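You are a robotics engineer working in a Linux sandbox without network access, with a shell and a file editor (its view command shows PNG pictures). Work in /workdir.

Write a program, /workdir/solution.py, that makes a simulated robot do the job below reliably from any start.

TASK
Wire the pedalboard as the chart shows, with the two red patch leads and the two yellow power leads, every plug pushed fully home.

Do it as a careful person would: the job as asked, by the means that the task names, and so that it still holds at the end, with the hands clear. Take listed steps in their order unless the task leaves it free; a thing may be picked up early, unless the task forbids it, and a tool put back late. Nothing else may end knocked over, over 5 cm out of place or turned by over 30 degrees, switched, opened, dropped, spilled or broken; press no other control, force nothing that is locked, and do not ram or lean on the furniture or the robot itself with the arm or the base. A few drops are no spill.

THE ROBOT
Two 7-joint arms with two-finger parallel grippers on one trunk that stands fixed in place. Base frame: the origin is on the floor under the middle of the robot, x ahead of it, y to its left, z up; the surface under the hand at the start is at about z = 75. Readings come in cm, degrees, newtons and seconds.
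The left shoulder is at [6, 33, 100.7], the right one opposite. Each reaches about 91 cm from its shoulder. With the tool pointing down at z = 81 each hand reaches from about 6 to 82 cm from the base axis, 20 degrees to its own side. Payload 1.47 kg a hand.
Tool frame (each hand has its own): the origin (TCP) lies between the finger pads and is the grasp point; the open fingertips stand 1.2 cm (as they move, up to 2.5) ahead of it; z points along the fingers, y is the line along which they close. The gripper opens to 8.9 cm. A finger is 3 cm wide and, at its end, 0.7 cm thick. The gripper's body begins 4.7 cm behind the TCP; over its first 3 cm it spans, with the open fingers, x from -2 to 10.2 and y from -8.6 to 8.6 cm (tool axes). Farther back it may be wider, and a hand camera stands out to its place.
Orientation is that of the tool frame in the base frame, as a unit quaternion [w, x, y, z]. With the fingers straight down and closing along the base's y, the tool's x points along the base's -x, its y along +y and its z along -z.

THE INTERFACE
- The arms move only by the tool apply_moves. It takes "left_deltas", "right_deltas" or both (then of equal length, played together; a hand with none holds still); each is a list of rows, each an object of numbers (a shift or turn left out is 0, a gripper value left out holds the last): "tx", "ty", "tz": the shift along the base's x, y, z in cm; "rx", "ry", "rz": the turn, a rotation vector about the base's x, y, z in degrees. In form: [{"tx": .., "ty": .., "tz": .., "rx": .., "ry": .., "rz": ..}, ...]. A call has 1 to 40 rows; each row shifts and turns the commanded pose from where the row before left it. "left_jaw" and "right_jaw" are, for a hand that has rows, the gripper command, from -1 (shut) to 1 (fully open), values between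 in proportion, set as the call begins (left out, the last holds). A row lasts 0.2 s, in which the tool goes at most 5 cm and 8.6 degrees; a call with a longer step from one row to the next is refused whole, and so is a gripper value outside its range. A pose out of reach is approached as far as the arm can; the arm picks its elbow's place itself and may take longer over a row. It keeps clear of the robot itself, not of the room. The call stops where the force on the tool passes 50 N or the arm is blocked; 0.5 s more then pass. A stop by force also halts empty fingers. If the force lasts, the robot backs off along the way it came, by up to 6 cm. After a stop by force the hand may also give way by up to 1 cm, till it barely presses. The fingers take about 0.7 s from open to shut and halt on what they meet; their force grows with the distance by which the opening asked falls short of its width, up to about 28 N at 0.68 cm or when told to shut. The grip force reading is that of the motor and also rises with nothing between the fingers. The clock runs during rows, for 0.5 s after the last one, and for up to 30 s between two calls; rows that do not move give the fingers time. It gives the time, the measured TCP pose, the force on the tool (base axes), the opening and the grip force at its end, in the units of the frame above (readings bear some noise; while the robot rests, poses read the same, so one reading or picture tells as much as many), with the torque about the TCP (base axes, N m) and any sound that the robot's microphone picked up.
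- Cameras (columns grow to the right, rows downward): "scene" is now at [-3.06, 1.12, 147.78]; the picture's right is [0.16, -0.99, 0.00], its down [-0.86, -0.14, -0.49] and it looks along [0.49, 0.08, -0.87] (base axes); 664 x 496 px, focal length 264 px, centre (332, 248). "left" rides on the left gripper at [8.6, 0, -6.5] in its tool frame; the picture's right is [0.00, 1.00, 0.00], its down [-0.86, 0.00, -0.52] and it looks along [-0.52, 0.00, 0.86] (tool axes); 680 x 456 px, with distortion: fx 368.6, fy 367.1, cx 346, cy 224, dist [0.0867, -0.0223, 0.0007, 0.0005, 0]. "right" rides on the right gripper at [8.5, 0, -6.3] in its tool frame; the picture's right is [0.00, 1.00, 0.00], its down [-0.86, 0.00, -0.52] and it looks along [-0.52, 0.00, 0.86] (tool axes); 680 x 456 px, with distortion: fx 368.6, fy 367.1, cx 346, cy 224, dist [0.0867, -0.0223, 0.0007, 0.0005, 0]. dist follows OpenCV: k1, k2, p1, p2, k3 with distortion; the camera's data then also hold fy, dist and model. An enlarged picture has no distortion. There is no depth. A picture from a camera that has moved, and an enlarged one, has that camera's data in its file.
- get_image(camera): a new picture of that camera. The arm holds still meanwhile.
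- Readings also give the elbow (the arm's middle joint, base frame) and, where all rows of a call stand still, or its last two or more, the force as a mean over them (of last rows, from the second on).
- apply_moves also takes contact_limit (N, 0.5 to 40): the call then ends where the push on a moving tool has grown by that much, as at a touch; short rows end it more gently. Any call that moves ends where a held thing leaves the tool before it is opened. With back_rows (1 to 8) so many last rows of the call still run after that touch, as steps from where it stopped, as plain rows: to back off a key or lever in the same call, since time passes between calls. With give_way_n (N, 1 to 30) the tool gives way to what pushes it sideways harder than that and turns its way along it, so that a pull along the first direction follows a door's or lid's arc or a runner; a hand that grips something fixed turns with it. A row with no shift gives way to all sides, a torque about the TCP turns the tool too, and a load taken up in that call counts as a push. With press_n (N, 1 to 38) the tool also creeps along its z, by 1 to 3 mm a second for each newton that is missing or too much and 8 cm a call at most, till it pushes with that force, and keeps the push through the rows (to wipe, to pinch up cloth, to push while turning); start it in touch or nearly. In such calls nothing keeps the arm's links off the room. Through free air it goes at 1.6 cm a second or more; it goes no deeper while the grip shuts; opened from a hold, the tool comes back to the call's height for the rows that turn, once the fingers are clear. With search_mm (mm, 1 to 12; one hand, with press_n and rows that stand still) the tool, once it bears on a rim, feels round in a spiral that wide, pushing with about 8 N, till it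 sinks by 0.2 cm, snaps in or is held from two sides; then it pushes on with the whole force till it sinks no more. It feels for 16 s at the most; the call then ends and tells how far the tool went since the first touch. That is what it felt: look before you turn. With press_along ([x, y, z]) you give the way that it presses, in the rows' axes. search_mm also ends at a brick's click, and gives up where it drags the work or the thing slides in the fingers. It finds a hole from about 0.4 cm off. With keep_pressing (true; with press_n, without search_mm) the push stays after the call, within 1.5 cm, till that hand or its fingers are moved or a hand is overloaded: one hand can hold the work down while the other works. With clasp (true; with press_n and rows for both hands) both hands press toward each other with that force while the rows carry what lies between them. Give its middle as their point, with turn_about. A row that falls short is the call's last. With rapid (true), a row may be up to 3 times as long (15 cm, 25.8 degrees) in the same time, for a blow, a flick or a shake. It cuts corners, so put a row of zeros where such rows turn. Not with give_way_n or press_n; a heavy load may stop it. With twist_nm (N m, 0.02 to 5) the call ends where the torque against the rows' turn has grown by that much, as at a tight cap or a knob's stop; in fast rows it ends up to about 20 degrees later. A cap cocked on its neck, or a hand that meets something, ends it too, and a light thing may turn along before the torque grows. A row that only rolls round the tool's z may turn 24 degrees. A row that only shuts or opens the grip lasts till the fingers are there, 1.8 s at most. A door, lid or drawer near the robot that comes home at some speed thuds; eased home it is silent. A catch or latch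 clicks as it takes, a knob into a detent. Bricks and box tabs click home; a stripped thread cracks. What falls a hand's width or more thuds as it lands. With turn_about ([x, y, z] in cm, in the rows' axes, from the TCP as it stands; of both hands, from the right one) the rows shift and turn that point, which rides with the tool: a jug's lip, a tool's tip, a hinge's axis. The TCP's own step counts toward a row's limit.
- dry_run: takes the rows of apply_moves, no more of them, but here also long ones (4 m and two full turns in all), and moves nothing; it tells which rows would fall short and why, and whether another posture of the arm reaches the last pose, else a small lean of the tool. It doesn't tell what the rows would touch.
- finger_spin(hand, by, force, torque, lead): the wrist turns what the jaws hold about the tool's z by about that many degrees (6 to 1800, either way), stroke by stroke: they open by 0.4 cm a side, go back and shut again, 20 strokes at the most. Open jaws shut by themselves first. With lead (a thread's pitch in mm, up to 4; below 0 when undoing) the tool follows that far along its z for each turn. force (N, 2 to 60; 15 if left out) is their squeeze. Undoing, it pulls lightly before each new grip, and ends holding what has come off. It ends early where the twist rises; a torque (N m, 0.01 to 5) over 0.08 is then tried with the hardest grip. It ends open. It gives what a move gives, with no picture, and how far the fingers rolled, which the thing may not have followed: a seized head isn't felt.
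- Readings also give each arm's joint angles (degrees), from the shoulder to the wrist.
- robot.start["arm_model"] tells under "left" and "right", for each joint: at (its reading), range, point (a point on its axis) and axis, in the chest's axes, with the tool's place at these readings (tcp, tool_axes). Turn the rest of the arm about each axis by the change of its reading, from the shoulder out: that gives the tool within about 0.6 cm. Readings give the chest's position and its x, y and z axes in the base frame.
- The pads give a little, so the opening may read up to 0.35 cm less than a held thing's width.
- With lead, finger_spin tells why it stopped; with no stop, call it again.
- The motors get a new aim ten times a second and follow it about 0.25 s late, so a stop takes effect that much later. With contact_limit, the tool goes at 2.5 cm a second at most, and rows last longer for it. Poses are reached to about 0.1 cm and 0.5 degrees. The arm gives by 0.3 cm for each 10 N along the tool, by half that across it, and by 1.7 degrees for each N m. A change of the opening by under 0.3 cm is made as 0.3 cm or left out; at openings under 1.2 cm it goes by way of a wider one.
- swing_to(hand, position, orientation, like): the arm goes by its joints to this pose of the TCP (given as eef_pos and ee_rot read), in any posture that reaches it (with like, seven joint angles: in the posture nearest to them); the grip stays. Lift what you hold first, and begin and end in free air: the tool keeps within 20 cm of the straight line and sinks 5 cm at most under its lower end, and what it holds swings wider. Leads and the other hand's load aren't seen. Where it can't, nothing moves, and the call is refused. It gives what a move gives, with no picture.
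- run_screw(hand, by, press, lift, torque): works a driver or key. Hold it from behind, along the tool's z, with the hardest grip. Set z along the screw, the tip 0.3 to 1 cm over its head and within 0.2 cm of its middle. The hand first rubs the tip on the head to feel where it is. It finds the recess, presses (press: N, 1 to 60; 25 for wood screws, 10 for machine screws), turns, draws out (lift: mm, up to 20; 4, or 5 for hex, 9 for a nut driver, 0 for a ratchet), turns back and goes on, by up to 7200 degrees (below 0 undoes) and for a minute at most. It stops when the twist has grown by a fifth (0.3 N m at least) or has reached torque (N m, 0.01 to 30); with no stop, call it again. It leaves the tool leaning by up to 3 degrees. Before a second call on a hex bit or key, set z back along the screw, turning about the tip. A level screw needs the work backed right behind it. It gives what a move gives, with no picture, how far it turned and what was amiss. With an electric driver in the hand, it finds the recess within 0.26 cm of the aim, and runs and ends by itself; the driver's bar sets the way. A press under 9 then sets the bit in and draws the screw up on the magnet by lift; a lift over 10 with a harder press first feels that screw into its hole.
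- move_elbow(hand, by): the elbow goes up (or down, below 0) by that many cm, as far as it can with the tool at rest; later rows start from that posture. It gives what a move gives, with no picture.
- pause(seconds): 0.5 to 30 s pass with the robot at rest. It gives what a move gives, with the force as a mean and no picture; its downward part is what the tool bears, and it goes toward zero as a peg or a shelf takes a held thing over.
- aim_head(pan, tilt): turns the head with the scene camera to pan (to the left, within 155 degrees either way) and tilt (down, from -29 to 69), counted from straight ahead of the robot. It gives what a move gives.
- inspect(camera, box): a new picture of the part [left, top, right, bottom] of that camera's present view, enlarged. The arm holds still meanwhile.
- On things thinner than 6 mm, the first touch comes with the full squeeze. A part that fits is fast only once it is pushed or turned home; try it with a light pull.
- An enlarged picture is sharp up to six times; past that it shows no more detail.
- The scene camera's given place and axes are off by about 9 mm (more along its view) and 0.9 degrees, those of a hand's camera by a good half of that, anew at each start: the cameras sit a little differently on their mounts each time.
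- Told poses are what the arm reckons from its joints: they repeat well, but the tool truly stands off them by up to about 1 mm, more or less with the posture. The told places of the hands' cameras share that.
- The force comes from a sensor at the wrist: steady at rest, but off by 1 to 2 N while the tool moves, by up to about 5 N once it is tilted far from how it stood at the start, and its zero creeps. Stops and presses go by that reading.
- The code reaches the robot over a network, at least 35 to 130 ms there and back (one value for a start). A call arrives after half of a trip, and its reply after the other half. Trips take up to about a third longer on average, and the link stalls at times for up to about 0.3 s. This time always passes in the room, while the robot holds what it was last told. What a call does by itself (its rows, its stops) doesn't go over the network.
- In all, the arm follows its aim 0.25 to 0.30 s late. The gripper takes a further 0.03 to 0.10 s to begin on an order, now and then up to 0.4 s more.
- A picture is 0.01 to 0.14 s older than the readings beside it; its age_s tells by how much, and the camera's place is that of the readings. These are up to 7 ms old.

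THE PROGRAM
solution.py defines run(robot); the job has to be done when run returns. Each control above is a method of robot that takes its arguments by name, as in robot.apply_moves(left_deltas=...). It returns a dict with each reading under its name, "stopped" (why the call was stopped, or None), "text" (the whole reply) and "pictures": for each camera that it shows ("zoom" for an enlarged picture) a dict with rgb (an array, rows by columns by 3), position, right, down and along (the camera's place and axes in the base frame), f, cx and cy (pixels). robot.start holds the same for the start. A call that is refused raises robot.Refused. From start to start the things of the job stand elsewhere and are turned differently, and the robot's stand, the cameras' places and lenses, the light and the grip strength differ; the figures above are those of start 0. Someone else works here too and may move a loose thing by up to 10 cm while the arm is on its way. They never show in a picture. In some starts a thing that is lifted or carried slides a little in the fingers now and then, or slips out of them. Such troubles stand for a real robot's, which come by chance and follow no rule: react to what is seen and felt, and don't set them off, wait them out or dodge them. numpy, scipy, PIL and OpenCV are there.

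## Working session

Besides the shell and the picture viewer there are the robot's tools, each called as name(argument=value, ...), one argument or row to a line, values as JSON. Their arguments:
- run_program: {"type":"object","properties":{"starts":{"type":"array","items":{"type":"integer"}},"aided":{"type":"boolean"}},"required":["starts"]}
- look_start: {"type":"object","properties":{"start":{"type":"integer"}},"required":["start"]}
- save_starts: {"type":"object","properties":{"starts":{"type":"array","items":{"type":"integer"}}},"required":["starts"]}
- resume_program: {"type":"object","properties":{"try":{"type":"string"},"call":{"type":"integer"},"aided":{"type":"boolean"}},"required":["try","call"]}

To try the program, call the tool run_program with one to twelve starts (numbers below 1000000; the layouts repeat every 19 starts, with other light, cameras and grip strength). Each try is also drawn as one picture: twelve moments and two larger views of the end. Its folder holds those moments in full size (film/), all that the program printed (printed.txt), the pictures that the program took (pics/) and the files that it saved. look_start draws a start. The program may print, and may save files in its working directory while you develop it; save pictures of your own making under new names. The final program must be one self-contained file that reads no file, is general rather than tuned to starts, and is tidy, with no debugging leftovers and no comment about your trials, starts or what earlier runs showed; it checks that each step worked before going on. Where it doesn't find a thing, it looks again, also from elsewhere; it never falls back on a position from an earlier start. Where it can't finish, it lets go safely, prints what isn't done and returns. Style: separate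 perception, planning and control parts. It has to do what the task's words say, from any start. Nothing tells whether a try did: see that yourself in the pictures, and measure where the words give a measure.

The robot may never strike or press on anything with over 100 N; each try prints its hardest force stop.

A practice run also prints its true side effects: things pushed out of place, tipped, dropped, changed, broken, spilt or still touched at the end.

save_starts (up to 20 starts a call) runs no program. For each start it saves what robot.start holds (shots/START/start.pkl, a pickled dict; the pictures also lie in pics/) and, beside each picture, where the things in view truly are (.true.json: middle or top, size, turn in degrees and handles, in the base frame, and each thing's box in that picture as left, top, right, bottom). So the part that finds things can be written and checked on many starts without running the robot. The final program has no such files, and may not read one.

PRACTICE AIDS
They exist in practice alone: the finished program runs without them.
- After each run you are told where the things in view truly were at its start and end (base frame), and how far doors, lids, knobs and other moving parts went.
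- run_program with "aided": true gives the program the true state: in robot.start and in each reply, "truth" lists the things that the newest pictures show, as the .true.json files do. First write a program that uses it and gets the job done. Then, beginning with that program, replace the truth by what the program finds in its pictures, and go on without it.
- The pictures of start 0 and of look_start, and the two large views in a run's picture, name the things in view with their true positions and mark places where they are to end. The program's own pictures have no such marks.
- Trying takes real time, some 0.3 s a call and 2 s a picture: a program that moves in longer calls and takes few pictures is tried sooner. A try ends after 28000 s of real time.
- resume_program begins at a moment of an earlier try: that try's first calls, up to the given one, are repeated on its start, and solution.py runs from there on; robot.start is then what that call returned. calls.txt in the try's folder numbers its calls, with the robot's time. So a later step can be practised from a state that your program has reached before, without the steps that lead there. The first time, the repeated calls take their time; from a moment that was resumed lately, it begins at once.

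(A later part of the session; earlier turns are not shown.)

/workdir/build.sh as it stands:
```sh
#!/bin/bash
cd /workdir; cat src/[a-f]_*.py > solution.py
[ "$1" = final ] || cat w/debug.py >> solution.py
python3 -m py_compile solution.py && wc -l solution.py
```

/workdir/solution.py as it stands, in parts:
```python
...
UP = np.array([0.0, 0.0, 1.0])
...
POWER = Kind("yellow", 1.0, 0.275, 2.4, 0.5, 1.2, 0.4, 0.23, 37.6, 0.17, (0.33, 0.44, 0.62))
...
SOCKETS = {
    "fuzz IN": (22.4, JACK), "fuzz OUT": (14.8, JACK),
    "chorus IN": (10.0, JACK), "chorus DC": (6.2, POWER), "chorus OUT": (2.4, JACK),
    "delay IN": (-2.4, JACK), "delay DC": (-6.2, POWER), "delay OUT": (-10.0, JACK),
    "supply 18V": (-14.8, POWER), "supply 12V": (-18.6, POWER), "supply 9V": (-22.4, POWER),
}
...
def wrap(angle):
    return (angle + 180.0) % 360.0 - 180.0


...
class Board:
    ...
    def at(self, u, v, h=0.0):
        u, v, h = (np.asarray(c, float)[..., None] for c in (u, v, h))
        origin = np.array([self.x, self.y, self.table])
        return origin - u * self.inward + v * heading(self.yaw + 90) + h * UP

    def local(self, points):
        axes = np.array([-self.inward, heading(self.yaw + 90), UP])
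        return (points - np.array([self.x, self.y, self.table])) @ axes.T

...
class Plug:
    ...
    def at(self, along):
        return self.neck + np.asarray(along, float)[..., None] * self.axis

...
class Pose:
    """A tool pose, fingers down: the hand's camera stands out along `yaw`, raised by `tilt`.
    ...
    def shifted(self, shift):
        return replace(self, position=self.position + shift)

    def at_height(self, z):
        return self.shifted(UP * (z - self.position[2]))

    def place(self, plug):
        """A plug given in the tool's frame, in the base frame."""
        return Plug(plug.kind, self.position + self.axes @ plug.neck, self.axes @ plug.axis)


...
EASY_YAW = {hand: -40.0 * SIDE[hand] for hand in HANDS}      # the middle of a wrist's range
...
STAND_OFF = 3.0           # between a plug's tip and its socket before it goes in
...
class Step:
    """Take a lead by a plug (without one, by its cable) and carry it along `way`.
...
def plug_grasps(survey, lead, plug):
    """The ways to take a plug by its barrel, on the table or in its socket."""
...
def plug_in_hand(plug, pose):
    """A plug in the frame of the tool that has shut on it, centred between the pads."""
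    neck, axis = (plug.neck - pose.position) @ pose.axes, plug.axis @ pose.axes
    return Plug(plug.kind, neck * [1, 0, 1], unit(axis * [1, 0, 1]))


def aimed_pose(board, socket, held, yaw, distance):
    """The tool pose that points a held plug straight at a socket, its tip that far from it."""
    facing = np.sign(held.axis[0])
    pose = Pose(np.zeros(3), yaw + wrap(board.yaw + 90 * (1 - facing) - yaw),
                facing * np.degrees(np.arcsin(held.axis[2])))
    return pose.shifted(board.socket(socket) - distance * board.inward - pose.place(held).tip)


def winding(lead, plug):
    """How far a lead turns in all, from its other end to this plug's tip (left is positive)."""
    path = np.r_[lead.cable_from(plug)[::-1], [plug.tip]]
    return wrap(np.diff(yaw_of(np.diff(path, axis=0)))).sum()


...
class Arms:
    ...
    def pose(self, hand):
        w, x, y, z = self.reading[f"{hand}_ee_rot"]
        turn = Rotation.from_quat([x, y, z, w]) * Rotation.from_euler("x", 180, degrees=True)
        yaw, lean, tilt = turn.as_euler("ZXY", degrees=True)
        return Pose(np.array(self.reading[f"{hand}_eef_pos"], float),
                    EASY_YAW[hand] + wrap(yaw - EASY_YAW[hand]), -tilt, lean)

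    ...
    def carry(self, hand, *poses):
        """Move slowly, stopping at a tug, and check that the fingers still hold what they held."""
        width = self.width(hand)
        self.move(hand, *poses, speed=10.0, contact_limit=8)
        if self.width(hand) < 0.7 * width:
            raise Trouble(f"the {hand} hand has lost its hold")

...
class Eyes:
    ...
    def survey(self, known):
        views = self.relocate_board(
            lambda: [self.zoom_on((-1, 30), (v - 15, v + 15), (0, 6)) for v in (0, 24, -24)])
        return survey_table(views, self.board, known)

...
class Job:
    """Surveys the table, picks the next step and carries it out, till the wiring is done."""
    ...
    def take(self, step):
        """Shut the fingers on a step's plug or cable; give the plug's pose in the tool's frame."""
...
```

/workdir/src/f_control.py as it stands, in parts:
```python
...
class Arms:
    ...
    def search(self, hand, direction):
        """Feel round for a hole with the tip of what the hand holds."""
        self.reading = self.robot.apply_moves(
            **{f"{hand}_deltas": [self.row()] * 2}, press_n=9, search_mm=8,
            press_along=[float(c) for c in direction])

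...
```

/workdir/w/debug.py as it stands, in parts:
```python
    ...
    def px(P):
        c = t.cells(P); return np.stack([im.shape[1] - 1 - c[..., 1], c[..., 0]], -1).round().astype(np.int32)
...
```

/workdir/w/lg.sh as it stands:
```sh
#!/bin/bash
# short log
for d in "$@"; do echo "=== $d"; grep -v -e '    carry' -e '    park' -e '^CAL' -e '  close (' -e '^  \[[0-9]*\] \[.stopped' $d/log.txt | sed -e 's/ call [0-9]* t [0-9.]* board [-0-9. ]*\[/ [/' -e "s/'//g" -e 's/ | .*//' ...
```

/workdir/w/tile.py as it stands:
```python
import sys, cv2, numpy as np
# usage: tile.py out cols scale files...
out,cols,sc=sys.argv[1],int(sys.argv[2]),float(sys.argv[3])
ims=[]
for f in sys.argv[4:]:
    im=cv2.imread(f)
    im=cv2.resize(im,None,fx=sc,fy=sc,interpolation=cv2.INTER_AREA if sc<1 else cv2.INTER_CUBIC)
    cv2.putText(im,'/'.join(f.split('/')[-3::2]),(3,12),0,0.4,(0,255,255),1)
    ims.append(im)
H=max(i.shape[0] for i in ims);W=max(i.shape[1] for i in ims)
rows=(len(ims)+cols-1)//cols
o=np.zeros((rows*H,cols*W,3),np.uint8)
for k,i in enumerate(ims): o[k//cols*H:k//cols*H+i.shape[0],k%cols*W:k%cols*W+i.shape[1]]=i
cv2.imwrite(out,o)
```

```bash
cd /workdir && cat > w/rest.py <<'E'
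import sys,re,glob
# laying results: spot -> rest
for d in sys.argv[2:]:
    L=[l for l in open(d+'/log.txt') if l.startswith(('STEP','SURVEY','  TROUBLE'))]
    for i,l in enumerate(L):
        m=re.match(r'STEP %s (.*?) -> (.*?) @(\S+)\s+(\w+) (\S+)'%sys.argv[1],l)
        if m and i+1<len(L):
            n=L[i+1]
            r=re.search(r"'%s:%s-?([^']*)'"%(sys.argv[1],m[2]),n)
            print(d[-7:],n.split()[1] if n.startswith('SURVEY') else '',m[1],'>',m[2],m[3],m[4][0],m[5],'=>',r[1] if r else n[:60].strip())
E
python3 w/rest.py y runs/016*; python3 w/rest.py r runs/016*; for s in 77 78 79; do W=130 w/lg.sh runs/016_start$s | grep -v -e held -e pull -e pop -e 'push True True'| head -24; done
```

```text
start76 6 (21.7,5.9,92) > delay DC (17.0,-26.0) r 96->3 => (1.9,-23.0,-37)
start76 7 delay DC > delay DC (17.0,-26.0) r 3->3 => (2.5,-22.9,-23)
start76 10 delay DC > delay DC (17.0,-26.0) r 3->3 => (2.7,-21.2,-20)
start76 15 delay DC > delay DC (17.0,-26.0) r 3->3 => (25.6,-30.9,-114)
start76 16 delay DC > delay DC (13.0,21.0) l 3->3 => (5.6,3.7,34)
start76 17 delay DC > supply 12V (21.0,-3.0) r 3->3 => 
start76 18 supply 12V > supply 12V (21.0,-3.0) r 3->3 => 
start76 19 supply 12V > supply 12V (15.0,5.0) r 3->3 => 
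start76 20 supply 12V > supply 12V (21.0,-3.0) r 3->3 => (7.6,4.4,78)
start76 22 supply 12V > supply 12V (15.0,6.0) r 3->3 => 
start76  supply 12V > supply 12V (19.0,5.0) r 183->183 => TROUBLE 738 right hand: stopped in row 1 (right hand): the
start77 8 (22.4,-6.1,89) > delay DC (17.0,-26.0) r 88->-1 => (2.9,-6.3,43)
start77 9 delay DC > delay DC (17.0,-26.0) r -1->-1 => 
start77 10 delay DC > delay DC (17.0,-26.0) r -1->-1 => (2.2,-23.8,-25)
start77 15 delay DC > delay DC (17.0,-26.0) r -1->-1 => 
start77 16 delay DC > supply 12V (23.0,-3.0) r 178->178 => 
start77 17 supply 12V > supply 12V (23.0,-3.0) r -1->-1 => 
start77 18 supply 12V > supply 12V (14.0,6.0) r -1->-1 => (15.7,-18.5,-78)
start77 20 (19.0,4.6,-113) > chorus DC (23.0,-9.0) r -114->-1 => 
start77 21 chorus DC > chorus DC (13.0,-21.0) r -1->-1 => 
start77 22 chorus DC > chorus DC (23.0,-9.0) r -1->-1 => 
start77 23 chorus DC > chorus DC (13.0,-21.0) r -1->-1 => (13.2,-7.6,-175)
start77 25 chorus DC > chorus DC (21.0,23.0) l -1->-1 => 
start77 26 chorus DC > supply 9V (23.0,-5.0) r 178->178 => 
start78 7 (25.4,-6.2,-89) > supply 12V (22.0,3.0) r -88->1 => (17.6,-23.6,-100)
start78 8 supply 12V > delay DC (24.0,-26.0) r 1->1 => (20.3,-20.5,-99)
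start78 9 delay DC > delay DC (10.0,-26.0) r 1->1 => (20.3,-13.2,-128)
start78 11 delay DC > delay DC (16.0,-26.0) r 1->1 => (24.1,-15.2,-130)
start78 12 delay DC > delay DC (22.0,9.0) l 1->1 => 
start78 13 delay DC > delay DC (13.0,21.0) l 1->1 => 
start78 14 delay DC > supply 12V (15.0,6.0) r 1->1 => 
start78 15 supply 12V > supply 12V (20.0,5.0) r 1->1 => 
start78 16 supply 12V > delay DC (23.0,9.0) l 1->1 => 
start78 17 delay DC > delay DC (13.0,21.0) l 1->1 => (24.8,-4.4,-145)
start78 19 (18.5,-7.6,77) > supply 9V (23.0,-7.0) r 79->1 => (29.4,-24.1,-84)
start78 20 supply 9V > chorus DC (23.0,-9.0) r 1->1 => 
start78 21 chorus DC > chorus DC (14.0,-21.0) r 1->1 => (16.0,-11.3,-69)
start78 22 chorus DC > chorus DC (23.0,-9.0) l 1->1 => (15.9,-9.9,-88)
start78 23 chorus DC > chorus DC (15.0,-20.0) r 1->1 => 
start78 24 chorus DC > chorus DC (21.0,23.0) l 1->1 => 
start78 25 chorus DC > chorus DC (16.0,25.0) l 1->1 => 
start78 26 chorus DC > supply 9V (23.0,-4.0) r 1->1 => (11.0,-5.6,24)
start79 7 (20.8,2.4,-78) > supply 12V (22.0,-3.0) l -77->0 => (10.9,-4.5,38)
start79 8 supply 12V > delay DC (22.0,9.0) l 0->0 => (27.5,-4.7,95)
start79 9 delay DC > delay DC (22.0,-24.0) r 0->0 => (27.5,-12.3,98)
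start79 10 delay DC > delay DC (15.0,-26.0) r 0->0 => (27.6,-10.9,95)
start79 11 delay DC > delay DC (15.0,20.0) l 0->0 => (6.2,-0.9,76)
start79 12 delay DC > delay DC (17.0,-26.0) r 0->0 => 
start79 13 delay DC > supply 12V (15.0,6.0) l 0->0 => 
start79 14 supply 12V > supply 12V (22.0,-3.0) r 0->0 => 
start79 15 supply 12V > delay DC (22.0,9.0) l 0->0 => (2.9,-0.5,17)
start79 20 (13.5,-20.6,83) > supply 9V (22.0,-4.0) l 83->0 => (8.2,-5.4,54)
start79 21 supply 9V > supply 9V (16.0,-6.0) l 0->0 => (27.5,-6.1,138)
start76 2 (11.4,-5.0,75) > chorus OUT (12.0,-16.6) r 78->3 => (12.8,-9.7,-72)
start76 4 (10.2,13.6,-92) > fuzz OUT (12.0,33.8) l -88->3 => (13.1,27.9,56)
start77 4 (10.4,-15.3,116) > chorus OUT (12.0,-16.6) r 115->-1 => (12.6,-10.0,-73)
start77 6 (9.9,14.1,-102)^ > chorus IN (12.0,29.0) l -103->-1 => (12.8,22.0,73)
start78 2 (10.6,6.7,-103) > chorus IN (12.0,29.0) l -102->1 => (12.8,22.3,74)
start78 4 (10.4,-14.5,106) > chorus OUT (12.0,-16.6) r 107->1 => (12.7,-9.3,-71)
start79 3 (9.2,14.9,-102) > chorus IN (12.0,29.0) l -102->0 => (13.0,21.8,72)
start79 5 (12.0,-17.4,73)^ > chorus OUT (12.0,-16.6) l 73->0 => (14.0,-9.5,-53)
=== runs/016_start77
SURVEY 1 [r:(10.4,-15.4,116)-(4.9,-12.9,113), r:(3.9,12.9,-101)-(9.9,14.1,-103), y:(22.4,-6.1,89)-(16.4,-6.5,88), y:(4.4,-1.9,-97)
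STEP y (10.4,-1.6,-95) -> (20.0,2.0)   right 83->83 c-1.9
  swing right
SURVEY 2 [r:(10.4,-15.3,116)-(4.9,-12.9,114), r:(4.0,12.9,-102)-(9.8,14.0,-101), y:(22.4,-6.1,89)-(16.4,-6.5,89), y:(9.9,1.2,-84)-
STEP y (9.9,1.2,-84) -> (20.0,2.0)   right 94->94 c-0.1
SURVEY 3 [r:(10.4,-15.3,116)-(4.9,-12.9,113), r:(4.0,12.9,-102)-(9.9,14.1,-102), y:(22.4,-6.1,88)-(16.4,-6.5,89), y:(19.2,2.0,-122
STEP r (10.4,-15.3,116) -> chorus OUT @(12.0,-16.6)  right 115->-1 c1.2
SURVEY 4 [r:chorus OUT-(12.6,-10.0,-73), r:(4.0,12.9,-102)-(9.9,14.1,-102), y:(22.4,-6.1,89)-(16.4,-6.5,88), y:(19.2,2.0,-122)-(5.
STEP r (12.6,-10.0,-73) -> delay IN   right -75->-1 c0.6
SURVEY 5 [R2 r:(4.0,12.9,-102)-(9.9,14.1,-102), y:(22.4,-6.1,89)-(16.4,-6.5,88), y:(19.2,2.0,-122)-(5.8,-0.5,-82)]
STEP r (9.9,14.1,-102)^ -> chorus IN @(12.0,29.0)  left -103->-1 c2.5
SURVEY 6 [r:chorus IN-(12.8,22.0,73), R2 y:(22.4,-6.1,89)-(16.4,-6.5,88), y:(19.2,2.0,-122)-(5.8,-0.5,-82)]
STEP r (12.8,22.0,73) -> fuzz OUT   left 71->-1 c0.6
SURVEY 7 [R1 R2 y:(22.4,-6.1,89)-(16.4,-6.5,88), y:(19.2,2.0,-122)-(5.8,-0.5,-83)]
STEP y (22.4,-6.1,89) -> delay DC @(17.0,-26.0)  right 88->-1 c1.1
SURVEY 8 [R1 R2 y:delay DC-(2.9,-6.3,43), y:(19.2,2.0,-122)-(5.8,-0.5,-82)]
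STEP y delay DC -> delay DC @(17.0,-26.0)  right -1->-1 c13.2
SURVEY 9 [R1 R2 y:(13.3,-0.4,-126)-(11.9,3.1,-89), y:delay DC]
STEP y delay DC -> delay DC @(17.0,-26.0)  right -1->-1 c21.2
SURVEY 10 [R1 R2 y:delay DC-(2.2,-23.8,-25), y:(13.3,-0.4,-125)-(11.9,3.1,-89)]
STEP y cable(16.8,15.2) -> (21.2,21.1)   left -73->-73 c25.8
  TROUBLE 341 the left hand has lost its hold
SURVEY 11 [R1 R2 y:delay DC-(2.2,-23.8,-25), y:(15.8,5.0,-117)-(16.8,8.5,-88)]
=== runs/016_start78
SURVEY 1 [r:(10.6,6.7,-103)-(4.7,5.4,-104), r:(4.6,-12.9,106)-(10.4,-14.5,106), y:(24.2,1.5,88)-(18.2,1.1,88), y:(19.0,-6.1,-96)-(
STEP r (10.6,6.7,-103) -> chorus IN @(12.0,29.0)  left -102->1 c0.3
SURVEY 2 [r:chorus IN-(12.8,22.3,74), r:(4.6,-12.9,106)-(10.4,-14.5,106), y:(24.2,1.5,88)-(18.2,1.1,89), y:(19.0,-6.1,-96)-(25.0,-
STEP r (12.8,22.3,74) -> fuzz OUT   left 75->1 c0.6
SURVEY 3 [R1 r:(4.6,-12.9,106)-(10.4,-14.5,106), y:(24.2,1.5,88)-(18.2,1.1,88), y:(19.0,-6.1,-96)-(25.0,-5.6,-97)]
STEP r (10.4,-14.5,106) -> chorus OUT @(12.0,-16.6)  right 107->1 c1.1
SURVEY 4 [R1 r:chorus OUT-(12.7,-9.3,-71), y:(24.2,1.5,88)-(18.2,1.1,88), y:(19.0,-6.1,-96)-(25.0,-5.7,-96)]
STEP r (12.7,-9.3,-71) -> delay IN   left -70->1 c0.6
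SURVEY 5 [R1 R2 y:(24.2,1.5,89)-(18.2,1.1,88), y:(25.0,-5.6,-96)-(19.0,-6.1,-96)]
STEP y cable(17.4,-12.0) -> (12.2,-21.8)   right 97->97 c10.4
  [204] [heard: thud]
SURVEY 6 [R1 R2 y:(17.6,-9.7,117)-(22.0,-8.1,101), y:(25.4,-6.2,-89)-(20.4,-6.6,-99)]
STEP y (25.4,-6.2,-89) -> supply 12V @(22.0,3.0)  right -88->1 c5.8
SURVEY 7 [R1 R2 y:supply 12V-(17.6,-23.6,-100), y:(17.5,-9.7,116)-(22.2,-9.0,103)]
STEP y supply 12V -> delay DC @(24.0,-26.0)  right 1->1 c13.2
SURVEY 8 [R1 R2 y:delay DC-(20.3,-20.5,-99), y:(22.3,-9.0,97)-(17.6,-9.4,93)]
STEP y delay DC -> delay DC @(10.0,-26.0)  right 1->1 c12.2
SURVEY 9 [R1 R2 y:delay DC-(20.3,-13.2,-128), y:(22.5,-9.1,90)-(14.5,-1.1,88)]
STEP y (22.5,-9.1,90) -> (23.0,-4.0)   left -88->-88 c19.5
SURVEY 10 [R1 R2 y:delay DC-(21.4,-12.0,-142), y:(22.9,-4.9,83)-(14.1,-1.0,91)]
STEP y delay DC -> delay DC @(16.0,-26.0)  right 1->1 c15.0
SURVEY 11 [R1 R2 y:delay DC-(24.1,-15.2,-130), y:(23.1,-5.0,74)-(17.8,-8.3,83)]
STEP y delay DC -> delay DC @(22.0,9.0)  left 1->1 c21.8
=== runs/016_start79
SURVEY 1 [r:(11.9,-17.4,72)-(6.2,-19.2,73), r:(9.2,14.9,-102)-(3.3,13.6,-101), y:(20.7,2.5,-78)-(14.9,4.0,-78), y:(10.6,2.6,73)-(4
STEP y (10.6,2.6,73) -> (20.0,-6.0)   left -105->-105 c-0.1
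SURVEY 2 [r:(12.0,-17.4,73)-(6.2,-19.2,73), r:(9.2,14.9,-102)-(3.3,13.6,-101), y:(14.9,4.0,-79)-(20.8,2.5,-76), y:(5.9,-0.1,61)-(2
STEP r (9.2,14.9,-102) -> chorus IN @(12.0,29.0)  left -102->0 c0.3
  swing left
SURVEY 3 [r:chorus IN-(13.0,21.8,72), r:(12.0,-17.4,73)-(6.3,-19.3,73), y:(15.0,4.0,-77)-(20.8,2.4,-77), y:(5.9,-0.1,62)-(20.3,-4.
STEP r (13.0,21.8,72) -> fuzz OUT   left 72->0 c0.6
SURVEY 4 [R1 r:(12.0,-17.4,73)-(6.3,-19.2,73), y:(15.0,3.9,-77)-(20.8,2.4,-77), y:(5.9,-0.1,61)-(20.3,-4.1,89)]
STEP r (12.0,-17.4,73)^ -> chorus OUT @(12.0,-16.6)  left 73->0 c6.4
  swing left
SURVEY 5 [R1 r:chorus OUT-(14.0,-9.5,-53), y:(20.8,2.4,-78)-(15.0,3.9,-75), y:(12.0,-2.7,70)-(6.3,-0.8,74)]
STEP r (14.0,-9.5,-53)^ -> delay IN   left -52->0 c2.6
SURVEY 6 [R1 R2 y:(20.8,2.4,-78)-(15.0,3.9,-75), y:(6.3,-0.9,74)-(9.3,-3.3,56)]
STEP y (20.8,2.4,-78) -> supply 12V @(22.0,-3.0)  left -77->0 c4.1
SURVEY 7 [R1 R2 y:supply 12V-(10.9,-4.5,38), y:(6.2,-1.0,76)-(8.1,-2.8,67)]
STEP y supply 12V -> delay DC @(22.0,9.0)  left 0->0 c12.5
SURVEY 8 [R1 R2 y:delay DC-(27.5,-4.7,95), y:(6.2,-1.0,76)-(8.1,-2.8,67)]
STEP y delay DC -> delay DC @(22.0,-24.0)  right 0->0 c10.7
SURVEY 9 [R1 R2 y:delay DC-(27.5,-12.3,98), y:(6.2,-0.9,76)-(8.1,-2.7,66)]
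STEP y delay DC -> delay DC @(15.0,-26.0)  right 0->0 c14.4
SURVEY 10 [R1 R2 y:delay DC-(27.6,-10.9,95), y:(6.2,-0.9,76)-(8.0,-2.8,66)]
STEP y delay DC -> delay DC @(15.0,20.0)  left 0->0 c17.3
SURVEY 11 [R1 R2 y:delay DC-(6.2,-0.9,76)]
```

```bash
cd /workdir; grep END runs/016*/log.txt; cat > w/exp1.py <<'E'


def _other(job, hand, held):
    T = [t for t in job.arms.reading.get("truth") or [] if t["name"] == "power plug"]
    w = job.arms.pose(hand).place(held); b = job.eyes.board
    T = [t for t in T if np.linalg.norm(np.array(t["centre"]) - w.neck) > 2.5 and all(np.linalg.norm(np.array(t["centre"]) - q) > 2.0 for q in _S["fixed"])]
    return " ".join("(%.1f,%.1f,%.1f y%d t%s)" % (*b.local(np.array(t["centre"])), wrap(t["yaw"] + 90 - b.yaw), t.get("tilt")) for t in T) or "?"
_adv = Job.advance
def _advance(self):
    if len(self.snapped) < 4: return _adv(self)
    s = self.eyes.survey(self.known); b = s.board; rng = np.random.default_rng(int(b.x * 1000))
    ys = sorted([l for l in s.leads if l.kind is POWER], key=lambda l: b.local(l.cable.mean(0))[1]); lead = ys[0]
    _S["fixed"] = [p.at(1.1) for p in ys[1].plugs]
    want = 1 if rng.random() < .5 else -1
    opts = [(g.cost + 10 * (np.sign(winding(lead, p)) != want) + 5 * (plug_in_hand(p, g.pose).axis[0] < 0) + 3 * (g.hand == "left"), k, p, g) for p in lead.plugs for k, g in enumerate(plug_grasps(s, lead, p))]
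    _, _, p, g = min(opts, key=lambda o: o[0]); curl = np.sign(winding(lead, p)); hand = g.hand
    held = self.take(Step(lead, p, g, [], 0)); _S.pop("held"); arms = self.arms
    socket = "supply 9V" if curl > 0 else "delay DC"; v0 = SOCKETS[socket][0]
    aimed = aimed_pose(b, socket, held, EASY_YAW[hand], STAND_OFF)
    V = list(itertools.product((60, 90, 120), (8, 13), (15, 21))); rng.shuffle(V)
    for yaw, u, dv in V + V[:4]:
        top = Pose(b.at(u, v0 + curl * dv, 38), aimed.yaw + curl * yaw); out = []
        try:
            for way in ([arms.pose(hand).at_height(b.table + 24), top], [top.at_height(b.table + 12)], [aimed.shifted(3 * UP), aimed, aimed.shifted(2.4 * b.inward)]):
                arms.carry(hand, *way); arms.reading = arms.robot.get_image(camera="scene") | {k: v for k, v in arms.reading.items() if k not in ("truth", "pictures")}; out.append(_other(self, hand, held))
            arms.carry(hand, aimed)
        except Trouble: pass
        L("EXP", curl, v0, yaw, u, dv, "|", " | ".join(out))
    return []
Job.advance = _advance
E
./build.sh; cat w/exp1.py >> solution.py
```

```text
runs/016_start76/log.txt:END real 3033 s
runs/016_start77/log.txt:END real 2621 s
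runs/016_start78/log.txt:END real 3990 s
runs/016_start79/log.txt:END real 2498 s
1697 solution.py
```

run_program(
  starts=[84,85,93,94],
  aided=true,
)

```text
start 84: the program crashed; ended at 373 s after 197 calls; force stops 0; side effects: none; picture: runs/017_start84/film.png
truly, at the start (base frame, cm): red patch lead middle [41.2, 32.5, 75.4]; jack plug middle [43.3, 23.0, 75.7], turned 174.0 degrees; jack plug middle [37.3, 23.6, 75.7], turned 174.0 degrees; red patch lead middle [39.7, -17.2, 75.4]; jack plug middle [36.6, -8.0, 75.7], turned 1.0 degrees; jack plug middle [42.6, -8.0, 75.7], turned 1.0 degrees; yellow power lead middle [32.8, 30.4, 75.2]; power plug middle [31.1, 18.7, 75.5], turned 157.0 degrees; power plug middle [25.5, 21.1, 75.5], turned 157.0 degrees; yellow power lead middle [29.3, -8.1, 75.2]; power plug middle [26.8, 3.4, 75.5], turned -2.0 degrees; power plug middle [32.8, 3.2, 75.5], turned -2.0 degrees; pedalboard middle [53.4, 9.7, 79.7], turned -89.0 degrees
truly, at the end (base frame, cm): red patch lead middle [37.3, 21.5, 79.7]; jack plug middle [46.3, 24.3, 80.4], turned -88.0 degrees; jack plug middle [46.5, 19.5, 80.4], turned -88.0 degrees; red patch lead middle [38.7, 10.8, 79.2]; jack plug middle [46.7, 7.1, 80.4], turned -89.0 degrees; jack plug middle [46.6, 11.9, 80.4], turned -88.0 degrees; yellow power lead middle [32.8, 30.4, 75.2]; power plug middle [31.1, 18.7, 75.5], turned 157.0 degrees; power plug middle [25.5, 21.1, 75.5], turned 157.0 degrees; yellow power lead middle [28.8, -8.1, 75.2]; power plug middle [26.5, 3.5, 75.5], turned -179.0 degrees; power plug middle [28.1, 2.7, 75.5], turned 20.0 degrees; purple key switch middle [40.7, -37.8, 76.5], turned -180.0 degrees; blue key switch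 middle [44.9, -42.2, 76.5], turned 0.0 degrees; keypad case middle [45.9, -56.0, 76.7], turned -90.0 degrees; switch rack middle [44.9, -40.0, 75.5], turned -90.0 degrees
Traceback (most recent call last):
  File "solution.py", line 1697, in run
    _run(_Spy(robot)); L("END real %.0f s" % (_time.time() - _S["t0"]))
    ~~~~^^^^^^^^^^^^^
  File "solution.py", line 1598, in run
    for item in Job(robot).work():
                ~~~~~~~~~~~~~~~^^
  File "solution.py", line 1590, in work
    undone = self.advance()
  File "solution.py", line 1713, in _advance
    _, _, p, g = min(opts, key=lambda o: o[0]); curl = np.sign(winding(lead, p)); hand = g.hand
                 ~~~^^^^^^^^^^^^^^^^^^^^^^^^^^
ValueError: min() iterable argument is empty

start 85: the program ran to its end; ended at 1061 s after 323 calls; force stops 0; side effects: pedal power a is still touched; picture: runs/017_start85/film.png
truly, at the start (base frame, cm): red patch lead middle [53.9, 19.2, 75.4]; jack plug middle [55.8, 9.7, 75.7], turned 173.0 degrees; jack plug middle [49.8, 10.5, 75.7], turned 173.0 degrees; red patch lead middle [53.4, -11.7, 75.4]; jack plug middle [49.7, -2.7, 75.7], turned 4.0 degrees; jack plug middle [55.7, -2.3, 75.7], turned 4.0 degrees; yellow power lead middle [37.2, 24.1, 75.2]; power plug middle [45.0, 15.3, 75.5], turned -153.0 degrees; power plug middle [39.7, 12.5, 75.5], turned -153.0 degrees; yellow power lead middle [48.9, -24.7, 75.2]; power plug middle [42.4, -14.8, 75.5], turned 18.0 degrees; power plug middle [48.1, -12.9, 75.5], turned 18.0 degrees; pedalboard middle [65.3, -2.7, 79.7], turned -91.0 degrees
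truly, at the end (base frame, cm): red patch lead middle [49.7, 10.0, 79.6]; jack plug middle [58.9, 12.3, 80.4], turned -91.0 degrees; jack plug middle [58.8, 7.5, 80.4], turned -91.0 degrees; red patch lead middle [50.6, -0.9, 79.1]; jack plug middle [58.6, -4.9, 80.4], turned -92.0 degrees; jack plug middle [58.6, -0.2, 80.4], turned -90.0 degrees; yellow power lead middle [37.2, 24.1, 75.2]; power plug middle [45.0, 15.2, 75.5], turned -154.0 degrees; power plug middle [40.4, 12.9, 75.5], turned -149.0 degrees; yellow power lead middle [28.0, -53.2, 93.3]; power plug middle [30.2, -47.4, 105.9], turned -20.0 degrees; power plug middle [27.5, -55.8, 75.7], turned 150.0 degrees; purple key switch middle [55.7, -42.8, 76.5], turned -180.0 degrees; blue key switch middle [59.9, -47.2, 76.5], turned 0.0 degrees; switch rack middle [59.9, -45.0, 75.5], turned -90.0 degrees

start 93: the program ran to its end; ended at 1041 s after 316 calls; force stops 0; side effects: pedal power b is still touched; picture: runs/017_start93/film.png
truly, at the start (base frame, cm): red patch lead middle [43.6, 20.7, 75.4]; jack plug middle [46.8, 11.6, 75.7], turned -179.0 degrees; jack plug middle [40.8, 11.5, 75.7], turned -179.0 degrees; red patch lead middle [42.2, -14.4, 75.4]; jack plug middle [39.9, -5.0, 75.7], turned -4.0 degrees; jack plug middle [45.9, -5.5, 75.7], turned -4.0 degrees; yellow power lead middle [30.1, 17.9, 75.2]; power plug middle [34.1, 6.7, 75.5], turned -175.0 degrees; power plug middle [28.1, 6.2, 75.5], turned -175.0 degrees; yellow power lead middle [31.3, -14.4, 75.2]; power plug middle [27.5, -3.2, 75.5], turned 4.0 degrees; power plug middle [33.5, -2.8, 75.5], turned 4.0 degrees; pedalboard middle [57.5, -2.5, 79.7], turned -93.0 degrees; purple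 key switch middle [45.7, -42.8, 76.5], turned -180.0 degrees
truly, at the end (base frame, cm): red patch lead middle [42.2, 10.5, 79.6]; jack plug middle [51.4, 12.6, 80.4], turned -93.0 degrees; jack plug middle [51.4, 7.8, 80.4], turned -93.0 degrees; red patch lead middle [41.7, -1.6, 79.6]; jack plug middle [51.0, 0.2, 80.4], turned -93.0 degrees; jack plug middle [50.7, -4.6, 80.4], turned -93.0 degrees; yellow power lead middle [30.0, 17.9, 75.2]; power plug middle [34.1, 6.7, 75.5], turned -175.0 degrees; power plug middle [28.2, 6.2, 75.5], turned -173.0 degrees; yellow power lead middle [27.9, -56.1, 90.5]; power plug middle [23.2, -62.8, 71.9], turned -171.0 degrees; power plug middle [30.3, -47.4, 106.0], turned -20.0 degrees; purple key switch middle [45.7, -42.8, 76.5], turned -180.0 degrees; blue key switch middle [49.9, -47.2, 76.5], turned 0.0 degrees; switch rack middle [49.9, -45.0, 75.5], turned -90.0 degrees; orange key switch middle [54.1, -42.8, 76.5], turned -90.0 degrees

start 94: the program ran to its end; ended at 1040 s after 322 calls; force stops 0; side effects: pedal power b is still touched; picture: runs/017_start94/film.png
truly, at the start (base frame, cm): red patch lead middle [47.2, 23.9, 75.4]; jack plug middle [47.7, 14.2, 75.7], turned 165.0 degrees; jack plug middle [41.9, 15.8, 75.7], turned 165.0 degrees; red patch lead middle [48.7, -5.7, 75.4]; jack plug middle [41.9, 1.2, 75.7], turned 26.0 degrees; jack plug middle [47.3, 3.8, 75.7], turned 26.0 degrees; yellow power lead middle [33.7, 20.0, 75.2]; power plug middle [36.8, 8.6, 75.5], turned -180.0 degrees; power plug middle [30.8, 8.6, 75.5], turned -180.0 degrees; yellow power lead middle [34.7, -21.1, 75.2]; power plug middle [30.5, -10.0, 75.5], turned 6.0 degrees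; power plug middle [36.5, -9.4, 75.5], turned 6.0 degrees; pedalboard middle [58.0, 4.0, 79.7], turned -88.0 degrees
truly, at the end (base frame, cm): red patch lead middle [42.9, 14.5, 79.1]; jack plug middle [51.0, 13.8, 80.4], turned -89.0 degrees; jack plug middle [50.8, 18.6, 80.4], turned -87.0 degrees; red patch lead middle [42.2, 3.5, 79.5]; jack plug middle [51.2, 6.2, 80.4], turned -88.0 degrees; jack plug middle [51.4, 1.4, 80.4], turned -88.0 degrees; yellow power lead middle [31.7, 20.5, 75.2]; power plug middle [28.3, 10.2, 75.5], turned 152.0 degrees; power plug middle [26.8, 9.7, 75.5], turned 164.0 degrees; yellow power lead middle [27.4, -54.0, 89.2]; power plug middle [24.4, -56.0, 68.9], turned 176.0 degrees; power plug middle [30.3, -47.3, 106.3], turned -24.0 degrees; purple key switch middle [45.7, -42.8, 76.5], turned -180.0 degrees; blue key switch middle [49.9, -47.2, 76.5], turned 0.0 degrees; switch rack middle [49.9, -45.0, 75.5], turned -90.0 degrees; orange key switch middle [54.1, -42.8, 76.5], turned -90.0 degrees
```

```bash
cd /workdir; grep END runs/017*/log.txt; for s in 85 93 94; do grep -e EXP -e TROUBLE runs/017_start$s/log.txt | sort | cut -c5-150; echo; done; python3 w/tile.py w/t.png 4 0.45 runs/017_start84/sv0[2-5].jpg runs/017_start94/sv0[2-5].jpg
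```

```text
runs/017_start85/log.txt:END real 1507 s
runs/017_start93/log.txt:END real 1465 s
runs/017_start94/log.txt:END real 1687 s
-1.0 -6.2 120 13 15 | (10.3,-16.7,7.0 y38 t6) | (6.4,-1.5,0.5 y78 t90) | (3.5,5.7,0.5 y78 t90)
-1.0 -6.2 120 13 21 | (7.0,-18.6,2.1 y96 t21) | (7.7,-6.0,0.8 y61 t74) | (4.3,5.3,0.5 y-131 t90)
-1.0 -6.2 120 8 15 | (5.8,-16.3,7.3 y38 t7) | (2.5,-2.7,0.5 y80 t90) | (-1.0,3.8,0.5 y-118 t90)
-1.0 -6.2 120 8 21 | (5.8,-22.4,7.8 y38 t8) | (7.3,-10.9,0.5 y102 t90) | (4.4,6.2,0.5 y87 t90)
-1.0 -6.2 60 13 15 | (13.4,-16.1,8.0 y95 t3) | (21.2,-11.2,0.5 y-178 t90) | (23.2,-9.3,0.5 y-163 t90)
-1.0 -6.2 60 13 21 | (14.1,-22.0,6.8 y97 t4) | (26.6,-22.3,-12.5 y68 t5) | (27.1,-17.6,-10.1 y-138 t9)
-1.0 -6.2 60 13 21 | (9.1,-19.9,2.1 y-163 t22) | (7.5,-9.9,0.5 y78 t90) | (0.8,-2.1,0.5 y43 t90)
-1.0 -6.2 60 8 15 | (5.5,-11.3,2.1 y-121 t21) | (-7.3,-18.1,0.5 y-179 t90) | (-7.6,-10.6,0.5 y160 t90)
-1.0 -6.2 60 8 21 | (5.1,-17.5,2.1 y-67 t23) | (1.9,-13.1,0.5 y-150 t90) | (1.9,-9.5,0.5 y-152 t90)
-1.0 -6.2 60 8 21 | (9.4,-21.9,6.9 y97 t5) | (20.6,-10.0,0.5 y132 t90) | (23.2,-11.3,0.5 y-27 t90)
-1.0 -6.2 90 13 15 | (11.8,-16.0,7.0 y67 t5) | (15.2,-0.4,0.5 y101 t90) | (17.5,4.1,0.5 y142 t90)
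-1.0 -6.2 90 13 15 | (8.4,-9.4,2.1 y120 t26) | (-5.3,-20.8,0.5 y-23 t90) | (-5.6,-19.5,0.5 y-54 t90)
-1.0 -6.2 90 13 21 | (12.3,-21.8,6.8 y68 t5) | (16.0,-6.3,0.5 y103 t90) | (20.5,0.5,0.5 y164 t90)
-1.0 -6.2 90 13 21 | (4.3,-18.3,2.1 y-84 t27) | (1.9,-11.3,0.5 y2 t90) | (4.5,-5.2,0.5 y-141 t90)
-1.0 -6.2 90 8 15 | (7.6,-16.2,7.2 y67 t4) | (10.8,-2.7,0.5 y106 t90) | (12.3,5.8,0.5 y126 t90)
-1.0 -6.2 90 8 21 | (7.6,-21.8,6.9 y68 t5) | (11.2,-6.9,0.5 y105 t90) | (14.6,5.2,0.5 y137 t90)

1.0 -22.4 120 13 15 | (11.6,-12.8,2.3 y-36 t14) | (27.0,-15.9,-14.6 y79 t5) | (29.1,-14.7,-14.2 y12 t4)
1.0 -22.4 120 13 21 | (17.6,-13.8,2.2 y-63 t25) | (24.5,-18.4,0.6 y44 t90) | (25.0,-18.4,0.6 y37 t90)
1.0 -22.4 120 8 15 | (13.0,-16.3,2.1 y-39 t27) | (28.1,-22.1,-6.5 y4 t19) | (28.3,-18.9,-14.1 y23 t4)
1.0 -22.4 120 8 15 | (16.9,-14.8,2.1 y-89 t28) | (14.0,0.9,0.6 y-57 t89) | (16.6,-1.3,0.6 y130 t90)
1.0 -22.4 120 8 21 | (15.7,-0.1,2.2 y-130 t24) | (22.8,-3.5,0.6 y-14 t90) | (26.0,-9.9,0.6 y-6 t90)
1.0 -22.4 120 8 21 | (15.9,-9.9,2.2 y-76 t24) | (17.4,-21.7,0.6 y53 t90) | (3.3,-20.7,0.6 y164 t91)
1.0 -22.4 60 13 15 | (25.9,-13.4,1.1 y-103 t21) | (27.0,-11.6,-17.9 y69 t3) | (29.4,-14.6,-14.5 y-7 t4)
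1.0 -22.4 60 13 21 | (16.4,-17.0,2.1 y-70 t28) | (25.8,-7.4,-21.2 y130 t1) | (26.2,-16.2,-17.4 y85 t1)
1.0 -22.4 60 13 21 | (26.1,-7.7,1.3 y-102 t23) | (27.6,-5.3,-17.7 y65 t4) | (29.6,-11.3,-13.6 y-39 t5)
1.0 -22.4 60 8 15 | (12.7,-11.6,2.3 y-75 t13) | (28.1,-13.9,-13.6 y45 t5) | (29.6,-11.6,-13.4 y-33 t4)
1.0 -22.4 60 8 21 | (12.8,-6.0,2.3 y-74 t14) | (28.2,-10.2,-13.5 y44 t7) | (29.7,-9.9,-12.8 y-54 t6)
1.0 -22.4 90 13 15 | (25.3,-14.3,1.9 y-82 t25) | (27.1,-13.1,-17.1 y70 t4) | (29.3,-14.9,-14.6 y0 t4)
1.0 -22.4 90 13 21 | (15.8,-5.7,2.2 y-54 t23) | (27.7,-7.2,-16.9 y64 t4) | (29.5,-11.6,-13.6 y-35 t5)
1.0 -22.4 90 13 21 | (21.2,-0.8,2.1 y-147 t31) | (22.7,3.6,0.7 y145 t86) | (23.7,2.7,0.6 y-59 t90)
1.0 -22.4 90 8 15 | (11.9,-14.0,2.2 y-60 t20) | (28.2,-20.4,-9.8 y24 t10) | (28.6,-17.6,-13.5 y29 t5)
1.0 -22.4 90 8 21 | (12.6,-9.3,2.2 y-62 t23) | (24.6,-14.5,0.6 y25 t90) | (18.0,-27.2,0.6 y74 t90)

1.0 -22.4 120 13 15 | (13.3,-13.9,2.2 y-86 t27) | (26.3,-0.8,0.6 y121 t90) | (25.8,-1.6,0.6 y103 t90)
1.0 -22.4 120 13 15 | (23.3,7.2,0.6 y-119 t90) (24.8,6.7,0.6 y-107 t90) (19.8,-4.6,2.1 y-119 t30) | (23.3,7.2,0.6 y-119 t90) (24.8,6.7,0.6 y-107 t
1.0 -22.4 120 13 21 | (18.4,1.4,2.1 y-152 t31) | (23.8,4.1,0.6 y-52 t89) | ?
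1.0 -22.4 120 8 15 | (17.5,5.5,0.6 y-103 t90) (16.5,-6.3,2.1 y-114 t29) | (17.5,5.5,0.6 y-103 t90) (21.2,-0.2,0.6 y140 t90) | (17.5,5.5,0.6 y-103 
1.0 -22.4 120 8 21 | (13.0,-1.7,2.0 y-174 t33) | (11.2,6.0,0.6 y-70 t90) | (2.8,7.4,0.6 y-90 t90)
1.0 -22.4 120 8 21 | (23.3,7.2,0.6 y-119 t90) (24.8,6.7,0.6 y-107 t90) (15.5,2.3,2.1 y-95 t29) | (23.3,7.2,0.6 y-119 t90) (24.8,6.7,0.6 y-107 t90)
1.0 -22.4 60 13 15 | (23.3,7.2,0.6 y-119 t90) (24.8,6.7,0.6 y-107 t90) (22.7,-20.1,2.1 y-43 t29) | (23.3,7.2,0.6 y-119 t90) (24.8,6.7,0.6 y-107 t9
1.0 -22.4 60 13 15 | (7.6,-5.1,2.1 y133 t32) | (8.4,1.9,0.7 y-139 t87) | (11.6,2.9,0.7 y-114 t86)
1.0 -22.4 60 13 21 | (18.2,5.7,0.6 y-107 t90) (16.5,5.6,2.1 y-154 t30) | (23.2,7.3,0.6 y-120 t90) (24.8,6.7,0.6 y-107 t90) (19.4,10.9,0.6 y-86 t90
1.0 -22.4 60 13 21 | (24.3,-1.6,2.1 y-131 t28) | (26.5,-6.5,-20.8 y111 t1) | (29.2,-12.4,-14.4 y88 t2)
1.0 -22.4 60 8 15 | (13.7,-1.9,2.1 y-145 t33) | (17.1,3.7,0.6 y-74 t90) | (17.2,3.7,0.6 y-74 t90)
1.0 -22.4 60 8 21 | (16.5,2.5,2.1 y-153 t30) | (19.8,7.4,0.6 y-65 t90) | ?
1.0 -22.4 90 13 15 | (17.5,-3.1,2.1 y-136 t30) | (18.5,3.4,0.6 y118 t89) | (18.0,3.4,0.6 y-78 t90)
1.0 -22.4 90 13 21 | (18.4,1.8,2.1 y-148 t30) | (20.2,8.3,0.6 y-73 t90) | (19.9,8.1,0.6 y-70 t89)
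1.0 -22.4 90 8 15 | (20.4,-11.7,2.0 y-109 t33) | (24.0,-2.9,0.6 y150 t90) | (19.2,0.8,0.6 y136 t90)
1.0 -22.4 90 8 21 | (14.5,-7.8,2.0 y-74 t35) | (30.3,-11.0,-7.8 y22 t16) | (30.5,-8.1,-9.7 y-37 t10)
```

View /workdir/w/t.png

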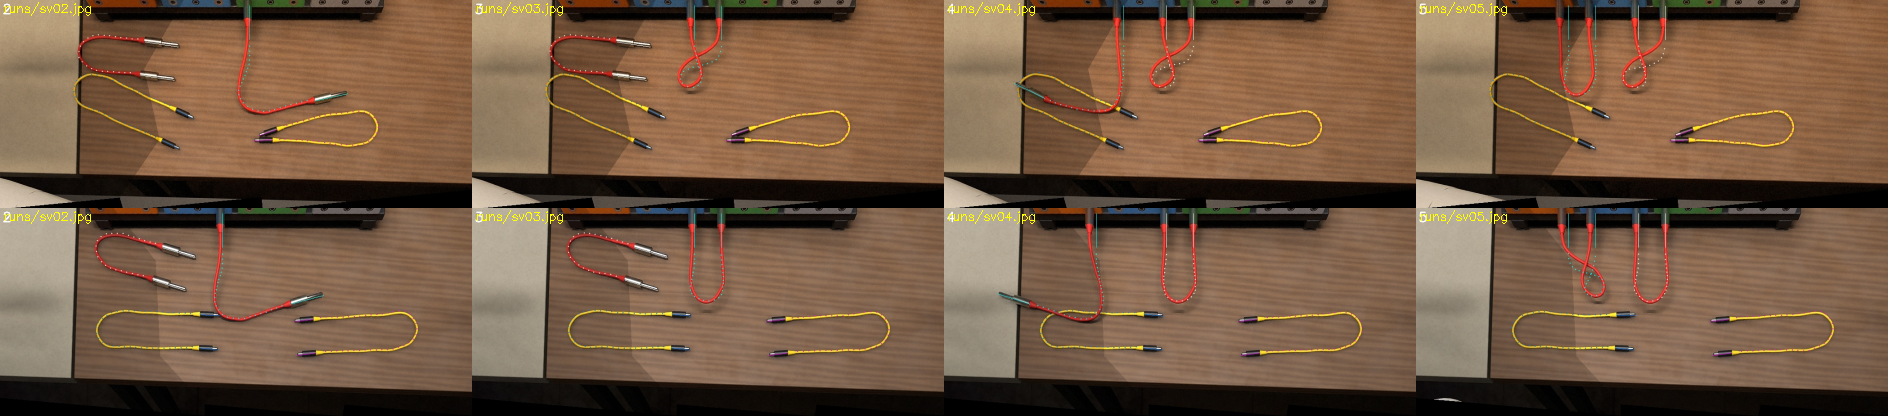

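```bash
cd /workdir && cat > w/sim.py <<'E'
"""My own rough model of a springy lead, in the board frame (x=-u, y=v, z=h), for trying out ways."""
import numpy as np, mujoco, cv2
from scipy.spatial.transform import Rotation as R
def build(EI=1e-4,mp=0.006,w=0.014,mu=0.6,curl=1,N=20,L=.376,GJ=0.8):
    # plug 1 at origin pointing +x (TCP on its barrel); cable goes -x, bends to +y*curl
    r=.03;leg=(L-np.pi*r)/2;s=np.linspace(0,L,N+1)
    def P(s):
        if s<leg: return np.array([-s,0,0])
        if s<leg+np.pi*r: a=(s-leg)/r;return np.array([-leg-r*np.sin(a),curl*r*(1-np.cos(a)),0])
        return np.array([-(L-s),curl*2*r,0])
    pts=np.array([P(x) for x in s])+[-.018,0,0];ds=L/N;k=EI/ds
    x=f'<body name="p1" pos="0 0 0.005"><freejoint/><geom type="capsule" fromto="-.012 0 0 .02 0 0" size=".004" mass=".02" contype="0" conaffinity="0"/>'
    prev=np.zeros(3)
    for i in range(N):
        d=pts[i+1]-pts[i]
        x+=f'<body name="c{i}" pos="{" ".join(map(str,pts[i]-prev))}"><joint type="ball" stiffness="{k}" damping="{k*.03}" armature="2e-7"/><geom type="capsule" fromto="0 0 0 {d[0]} {d[1]} 0" size=".0017" mass="{w*ds}"/>'
        prev=pts[i]
    x+=f'<body name="p2" pos="{" ".join(map(str,pts[N]-prev))}"><geom type="capsule" fromto=".016 0 0 .032 0 0" size=".005" mass="{mp*.85}"/><geom type="capsule" fromto=".003 0 0 .043 0 0" size=".00275" mass="{mp*.15}"/></body>'+'</body>'*(N+1)
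    return mujoco.MjModel.from_xml_string(f'''<mujoco><option timestep=".002" integrator="implicitfast" cone="elliptic" impratio="3"/>
<default><geom friction="{mu} .005 .0001" solref=".006 1"/></default><worldbody>
<geom type="box" size=".25 .8 .05" pos="-.02 0 -.05"/><geom type="box" size=".06 .254 .03" pos=".06 0 .05"/>
<geom type="capsule" fromto="0 .148 .054 -.15 .148 .03" size=".003"/><geom type="capsule" fromto="0 .10 .054 -.15 .10 .03" size=".003"/><geom type="capsule" fromto="-.15 .148 .03 -.15 .10 .03" size=".003"/>
<geom type="capsule" fromto="0 .024 .054 -.15 .024 .03" size=".003"/><geom type="capsule" fromto="0 -.024 .054 -.15 -.024 .03" size=".003"/><geom type="capsule" fromto="-.15 .024 .03 -.15 -.024 .03" size=".003"/>
<body name="hand" mocap="true" pos="0 0 .005"/>{x}</worldbody><equality><weld body1="hand" body2="p1" solref=".005 1"/></equality></mujoco>''')
class Lead:
    def __init__(s,u,v,yaw,**k):
        s.m=build(**k);s.d=mujoco.MjData(s.m);s.p=np.array([u,v,2.62,yaw],float);s.set(s.p)
        s.d.qpos[:3]=s.d.mocap_pos[0];s.d.qpos[3:7]=s.d.mocap_quat[0];mujoco.mj_step(s.m,s.d,150);s.log=[]
    def set(s,p):
        s.d.mocap_pos[0]=[-p[0]/100,p[1]/100,(p[2]-2.12)/100];a=np.radians(p[3])/2;s.d.mocap_quat[0]=[np.cos(a),0,0,np.sin(a)]
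    def go(s,*way,speed=8):
        for q in way:
            q=np.array(q,float);T=max(np.linalg.norm((q-s.p)[:3])/speed,abs(q[3]-s.p[3])/60,.1);n=int(T/.01)
            for i in range(n): s.set(s.p+(q-s.p)*(i+1)/n);mujoco.mj_step(s.m,s.d,5)
            s.p=q;s.log.append(s.shape())
        mujoco.mj_step(s.m,s.d,200);return s.plug()
    def shape(s):
        b=s.d.body('p2');return np.r_[s.d.xpos[2:],[b.xpos+b.xmat.reshape(3,3)[:,0]*.046]]*[-100,100,100]
    def plug(s):
        b=s.d.body('p2');a=b.xmat.reshape(3,3)[:,0];c=(b.xpos+a*.023)*100
        return np.array([-c[0],c[1],c[2],np.degrees(np.arctan2(a[1],a[0])),np.degrees(np.arccos(-a[2]))])
def draw(shapes,k=4):
    im=np.full((36*k,84*k,3),40,np.uint8);px=lambda P:np.c_[(42-P[:,1])*k,(P[:,0]+3)*k].astype(np.int32)
    cv2.rectangle(im,(int(16.6*k),0),(int(67.4*k),3*k),(90,90,90),-1);cv2.line(im,(0,30*k),(84*k,30*k),(90,90,90));cv2.rectangle(im,(0,0),(84*k-1,36*k-1),(0,0,0))
    for v in (12.4,0): cv2.rectangle(im,(int((39.6-v)*k),3*k),(int((44.4-v)*k),18*k),(150,40,40))
    for P in shapes: cv2.polylines(im,[px(P)],False,(230,220,60),1,cv2.LINE_AA);cv2.polylines(im,[px(P[-2:])],False,(90,160,255),2)
    return im
if __name__=='__main__':
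    import time;np.set_printoptions(precision=0,suppress=True)
    for EI in (.5e-4,1e-4,2e-4):
      for mu in (.4,.8):
        t=time.time();o=[]
        l=Lead(21.7,6.5,92,EI=EI,mu=mu,curl=-1);o.append(l.go((21.7,6.5,13.5,92),(5.8,-6.2,13.5,0),(5.8,-6.2,7.5,0),(1.8,-6.2,7.5,0)))
        l=Lead(21.6,-9,75,EI=EI,mu=mu,curl=-1);o.append(l.go((21.6,-9,13.5,75),(5.8,-6.2,13.5,0),(5.8,-6.2,7.5,0),(1.8,-6.2,7.5,0)))
        l=Lead(21.7,6.5,92,EI=EI,mu=mu,curl=-1);o.append(l.go((21.7,6.5,24,92),(8,-26,38,0)));o.append(l.go((8,-26,34,0),(5.8,-6.2,10.5,0),(5.8,-6.2,7.5,0),(1.8,-6.2,7.5,0)))
        o.append(l.go((13,-21,50,-90)))
        print(EI,mu,*o,'%.1f'%(time.time()-t))
    print('real: (15,6,101) (8,-12,-15) ? (1,-24,-37) hang (12,-15)')
E
python3 w/sim.py
```

```text
5e-05 0.4 [ 16.   7.   0. 105.  90.] [ 15. -11.   0. -53.  90.] [ 14. -12.   1.  91.  56.] [ 12. -13.   0.  86.  90.] [  14.  -19.    9. -102.    4.] 3.2
5e-05 0.8 [ 16.   7.   1. 101.  90.] [ 16. -10.   0. 117.  90.] [ 14. -10.   2.  96.  51.] [ 12. -11.   1.  58.  91.] [  15.  -17.    9. -176.    3.] 2.9
0.0001 0.4 [ 16.   7.   1. 106.  91.] [ 15. -11.   1. -68.  91.] [ 14. -13.   2.  86.  42.] [ 14. -14.   1. -62.  91.] [ 14.  -8.  11. 101.  14.] 2.8
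0.0001 0.8 [ 16.   7.   1. 106.  91.] [ 15. -11.   1. -62.  91.] [ 15. -11.   2.  94.  41.] [ 13. -12.   0.  80.  90.] [  13.  -16.   10. -127.    1.] 2.5
0.0002 0.4 [ 16.   7.   1. 105.  90.] [  4. -11.   0.  -9.  90.] [ 15. -20.   2.  64.  20.] [ 15. -19.   0. -72.  90.] [ 13. -13.  12. 146.   4.] 2.5
0.0002 0.8 [ 16.   7.   1. 102.  91.] [ 15.  -9.   1. -76.  92.] [ 15. -16.   2.  80.  26.] [ 17. -13.   1. -90.  92.] [  12.  -16.   11. -111.    5.] 2.3
real: (15,6,101) (8,-12,-15) ? (1,-24,-37) hang (12,-15)
```

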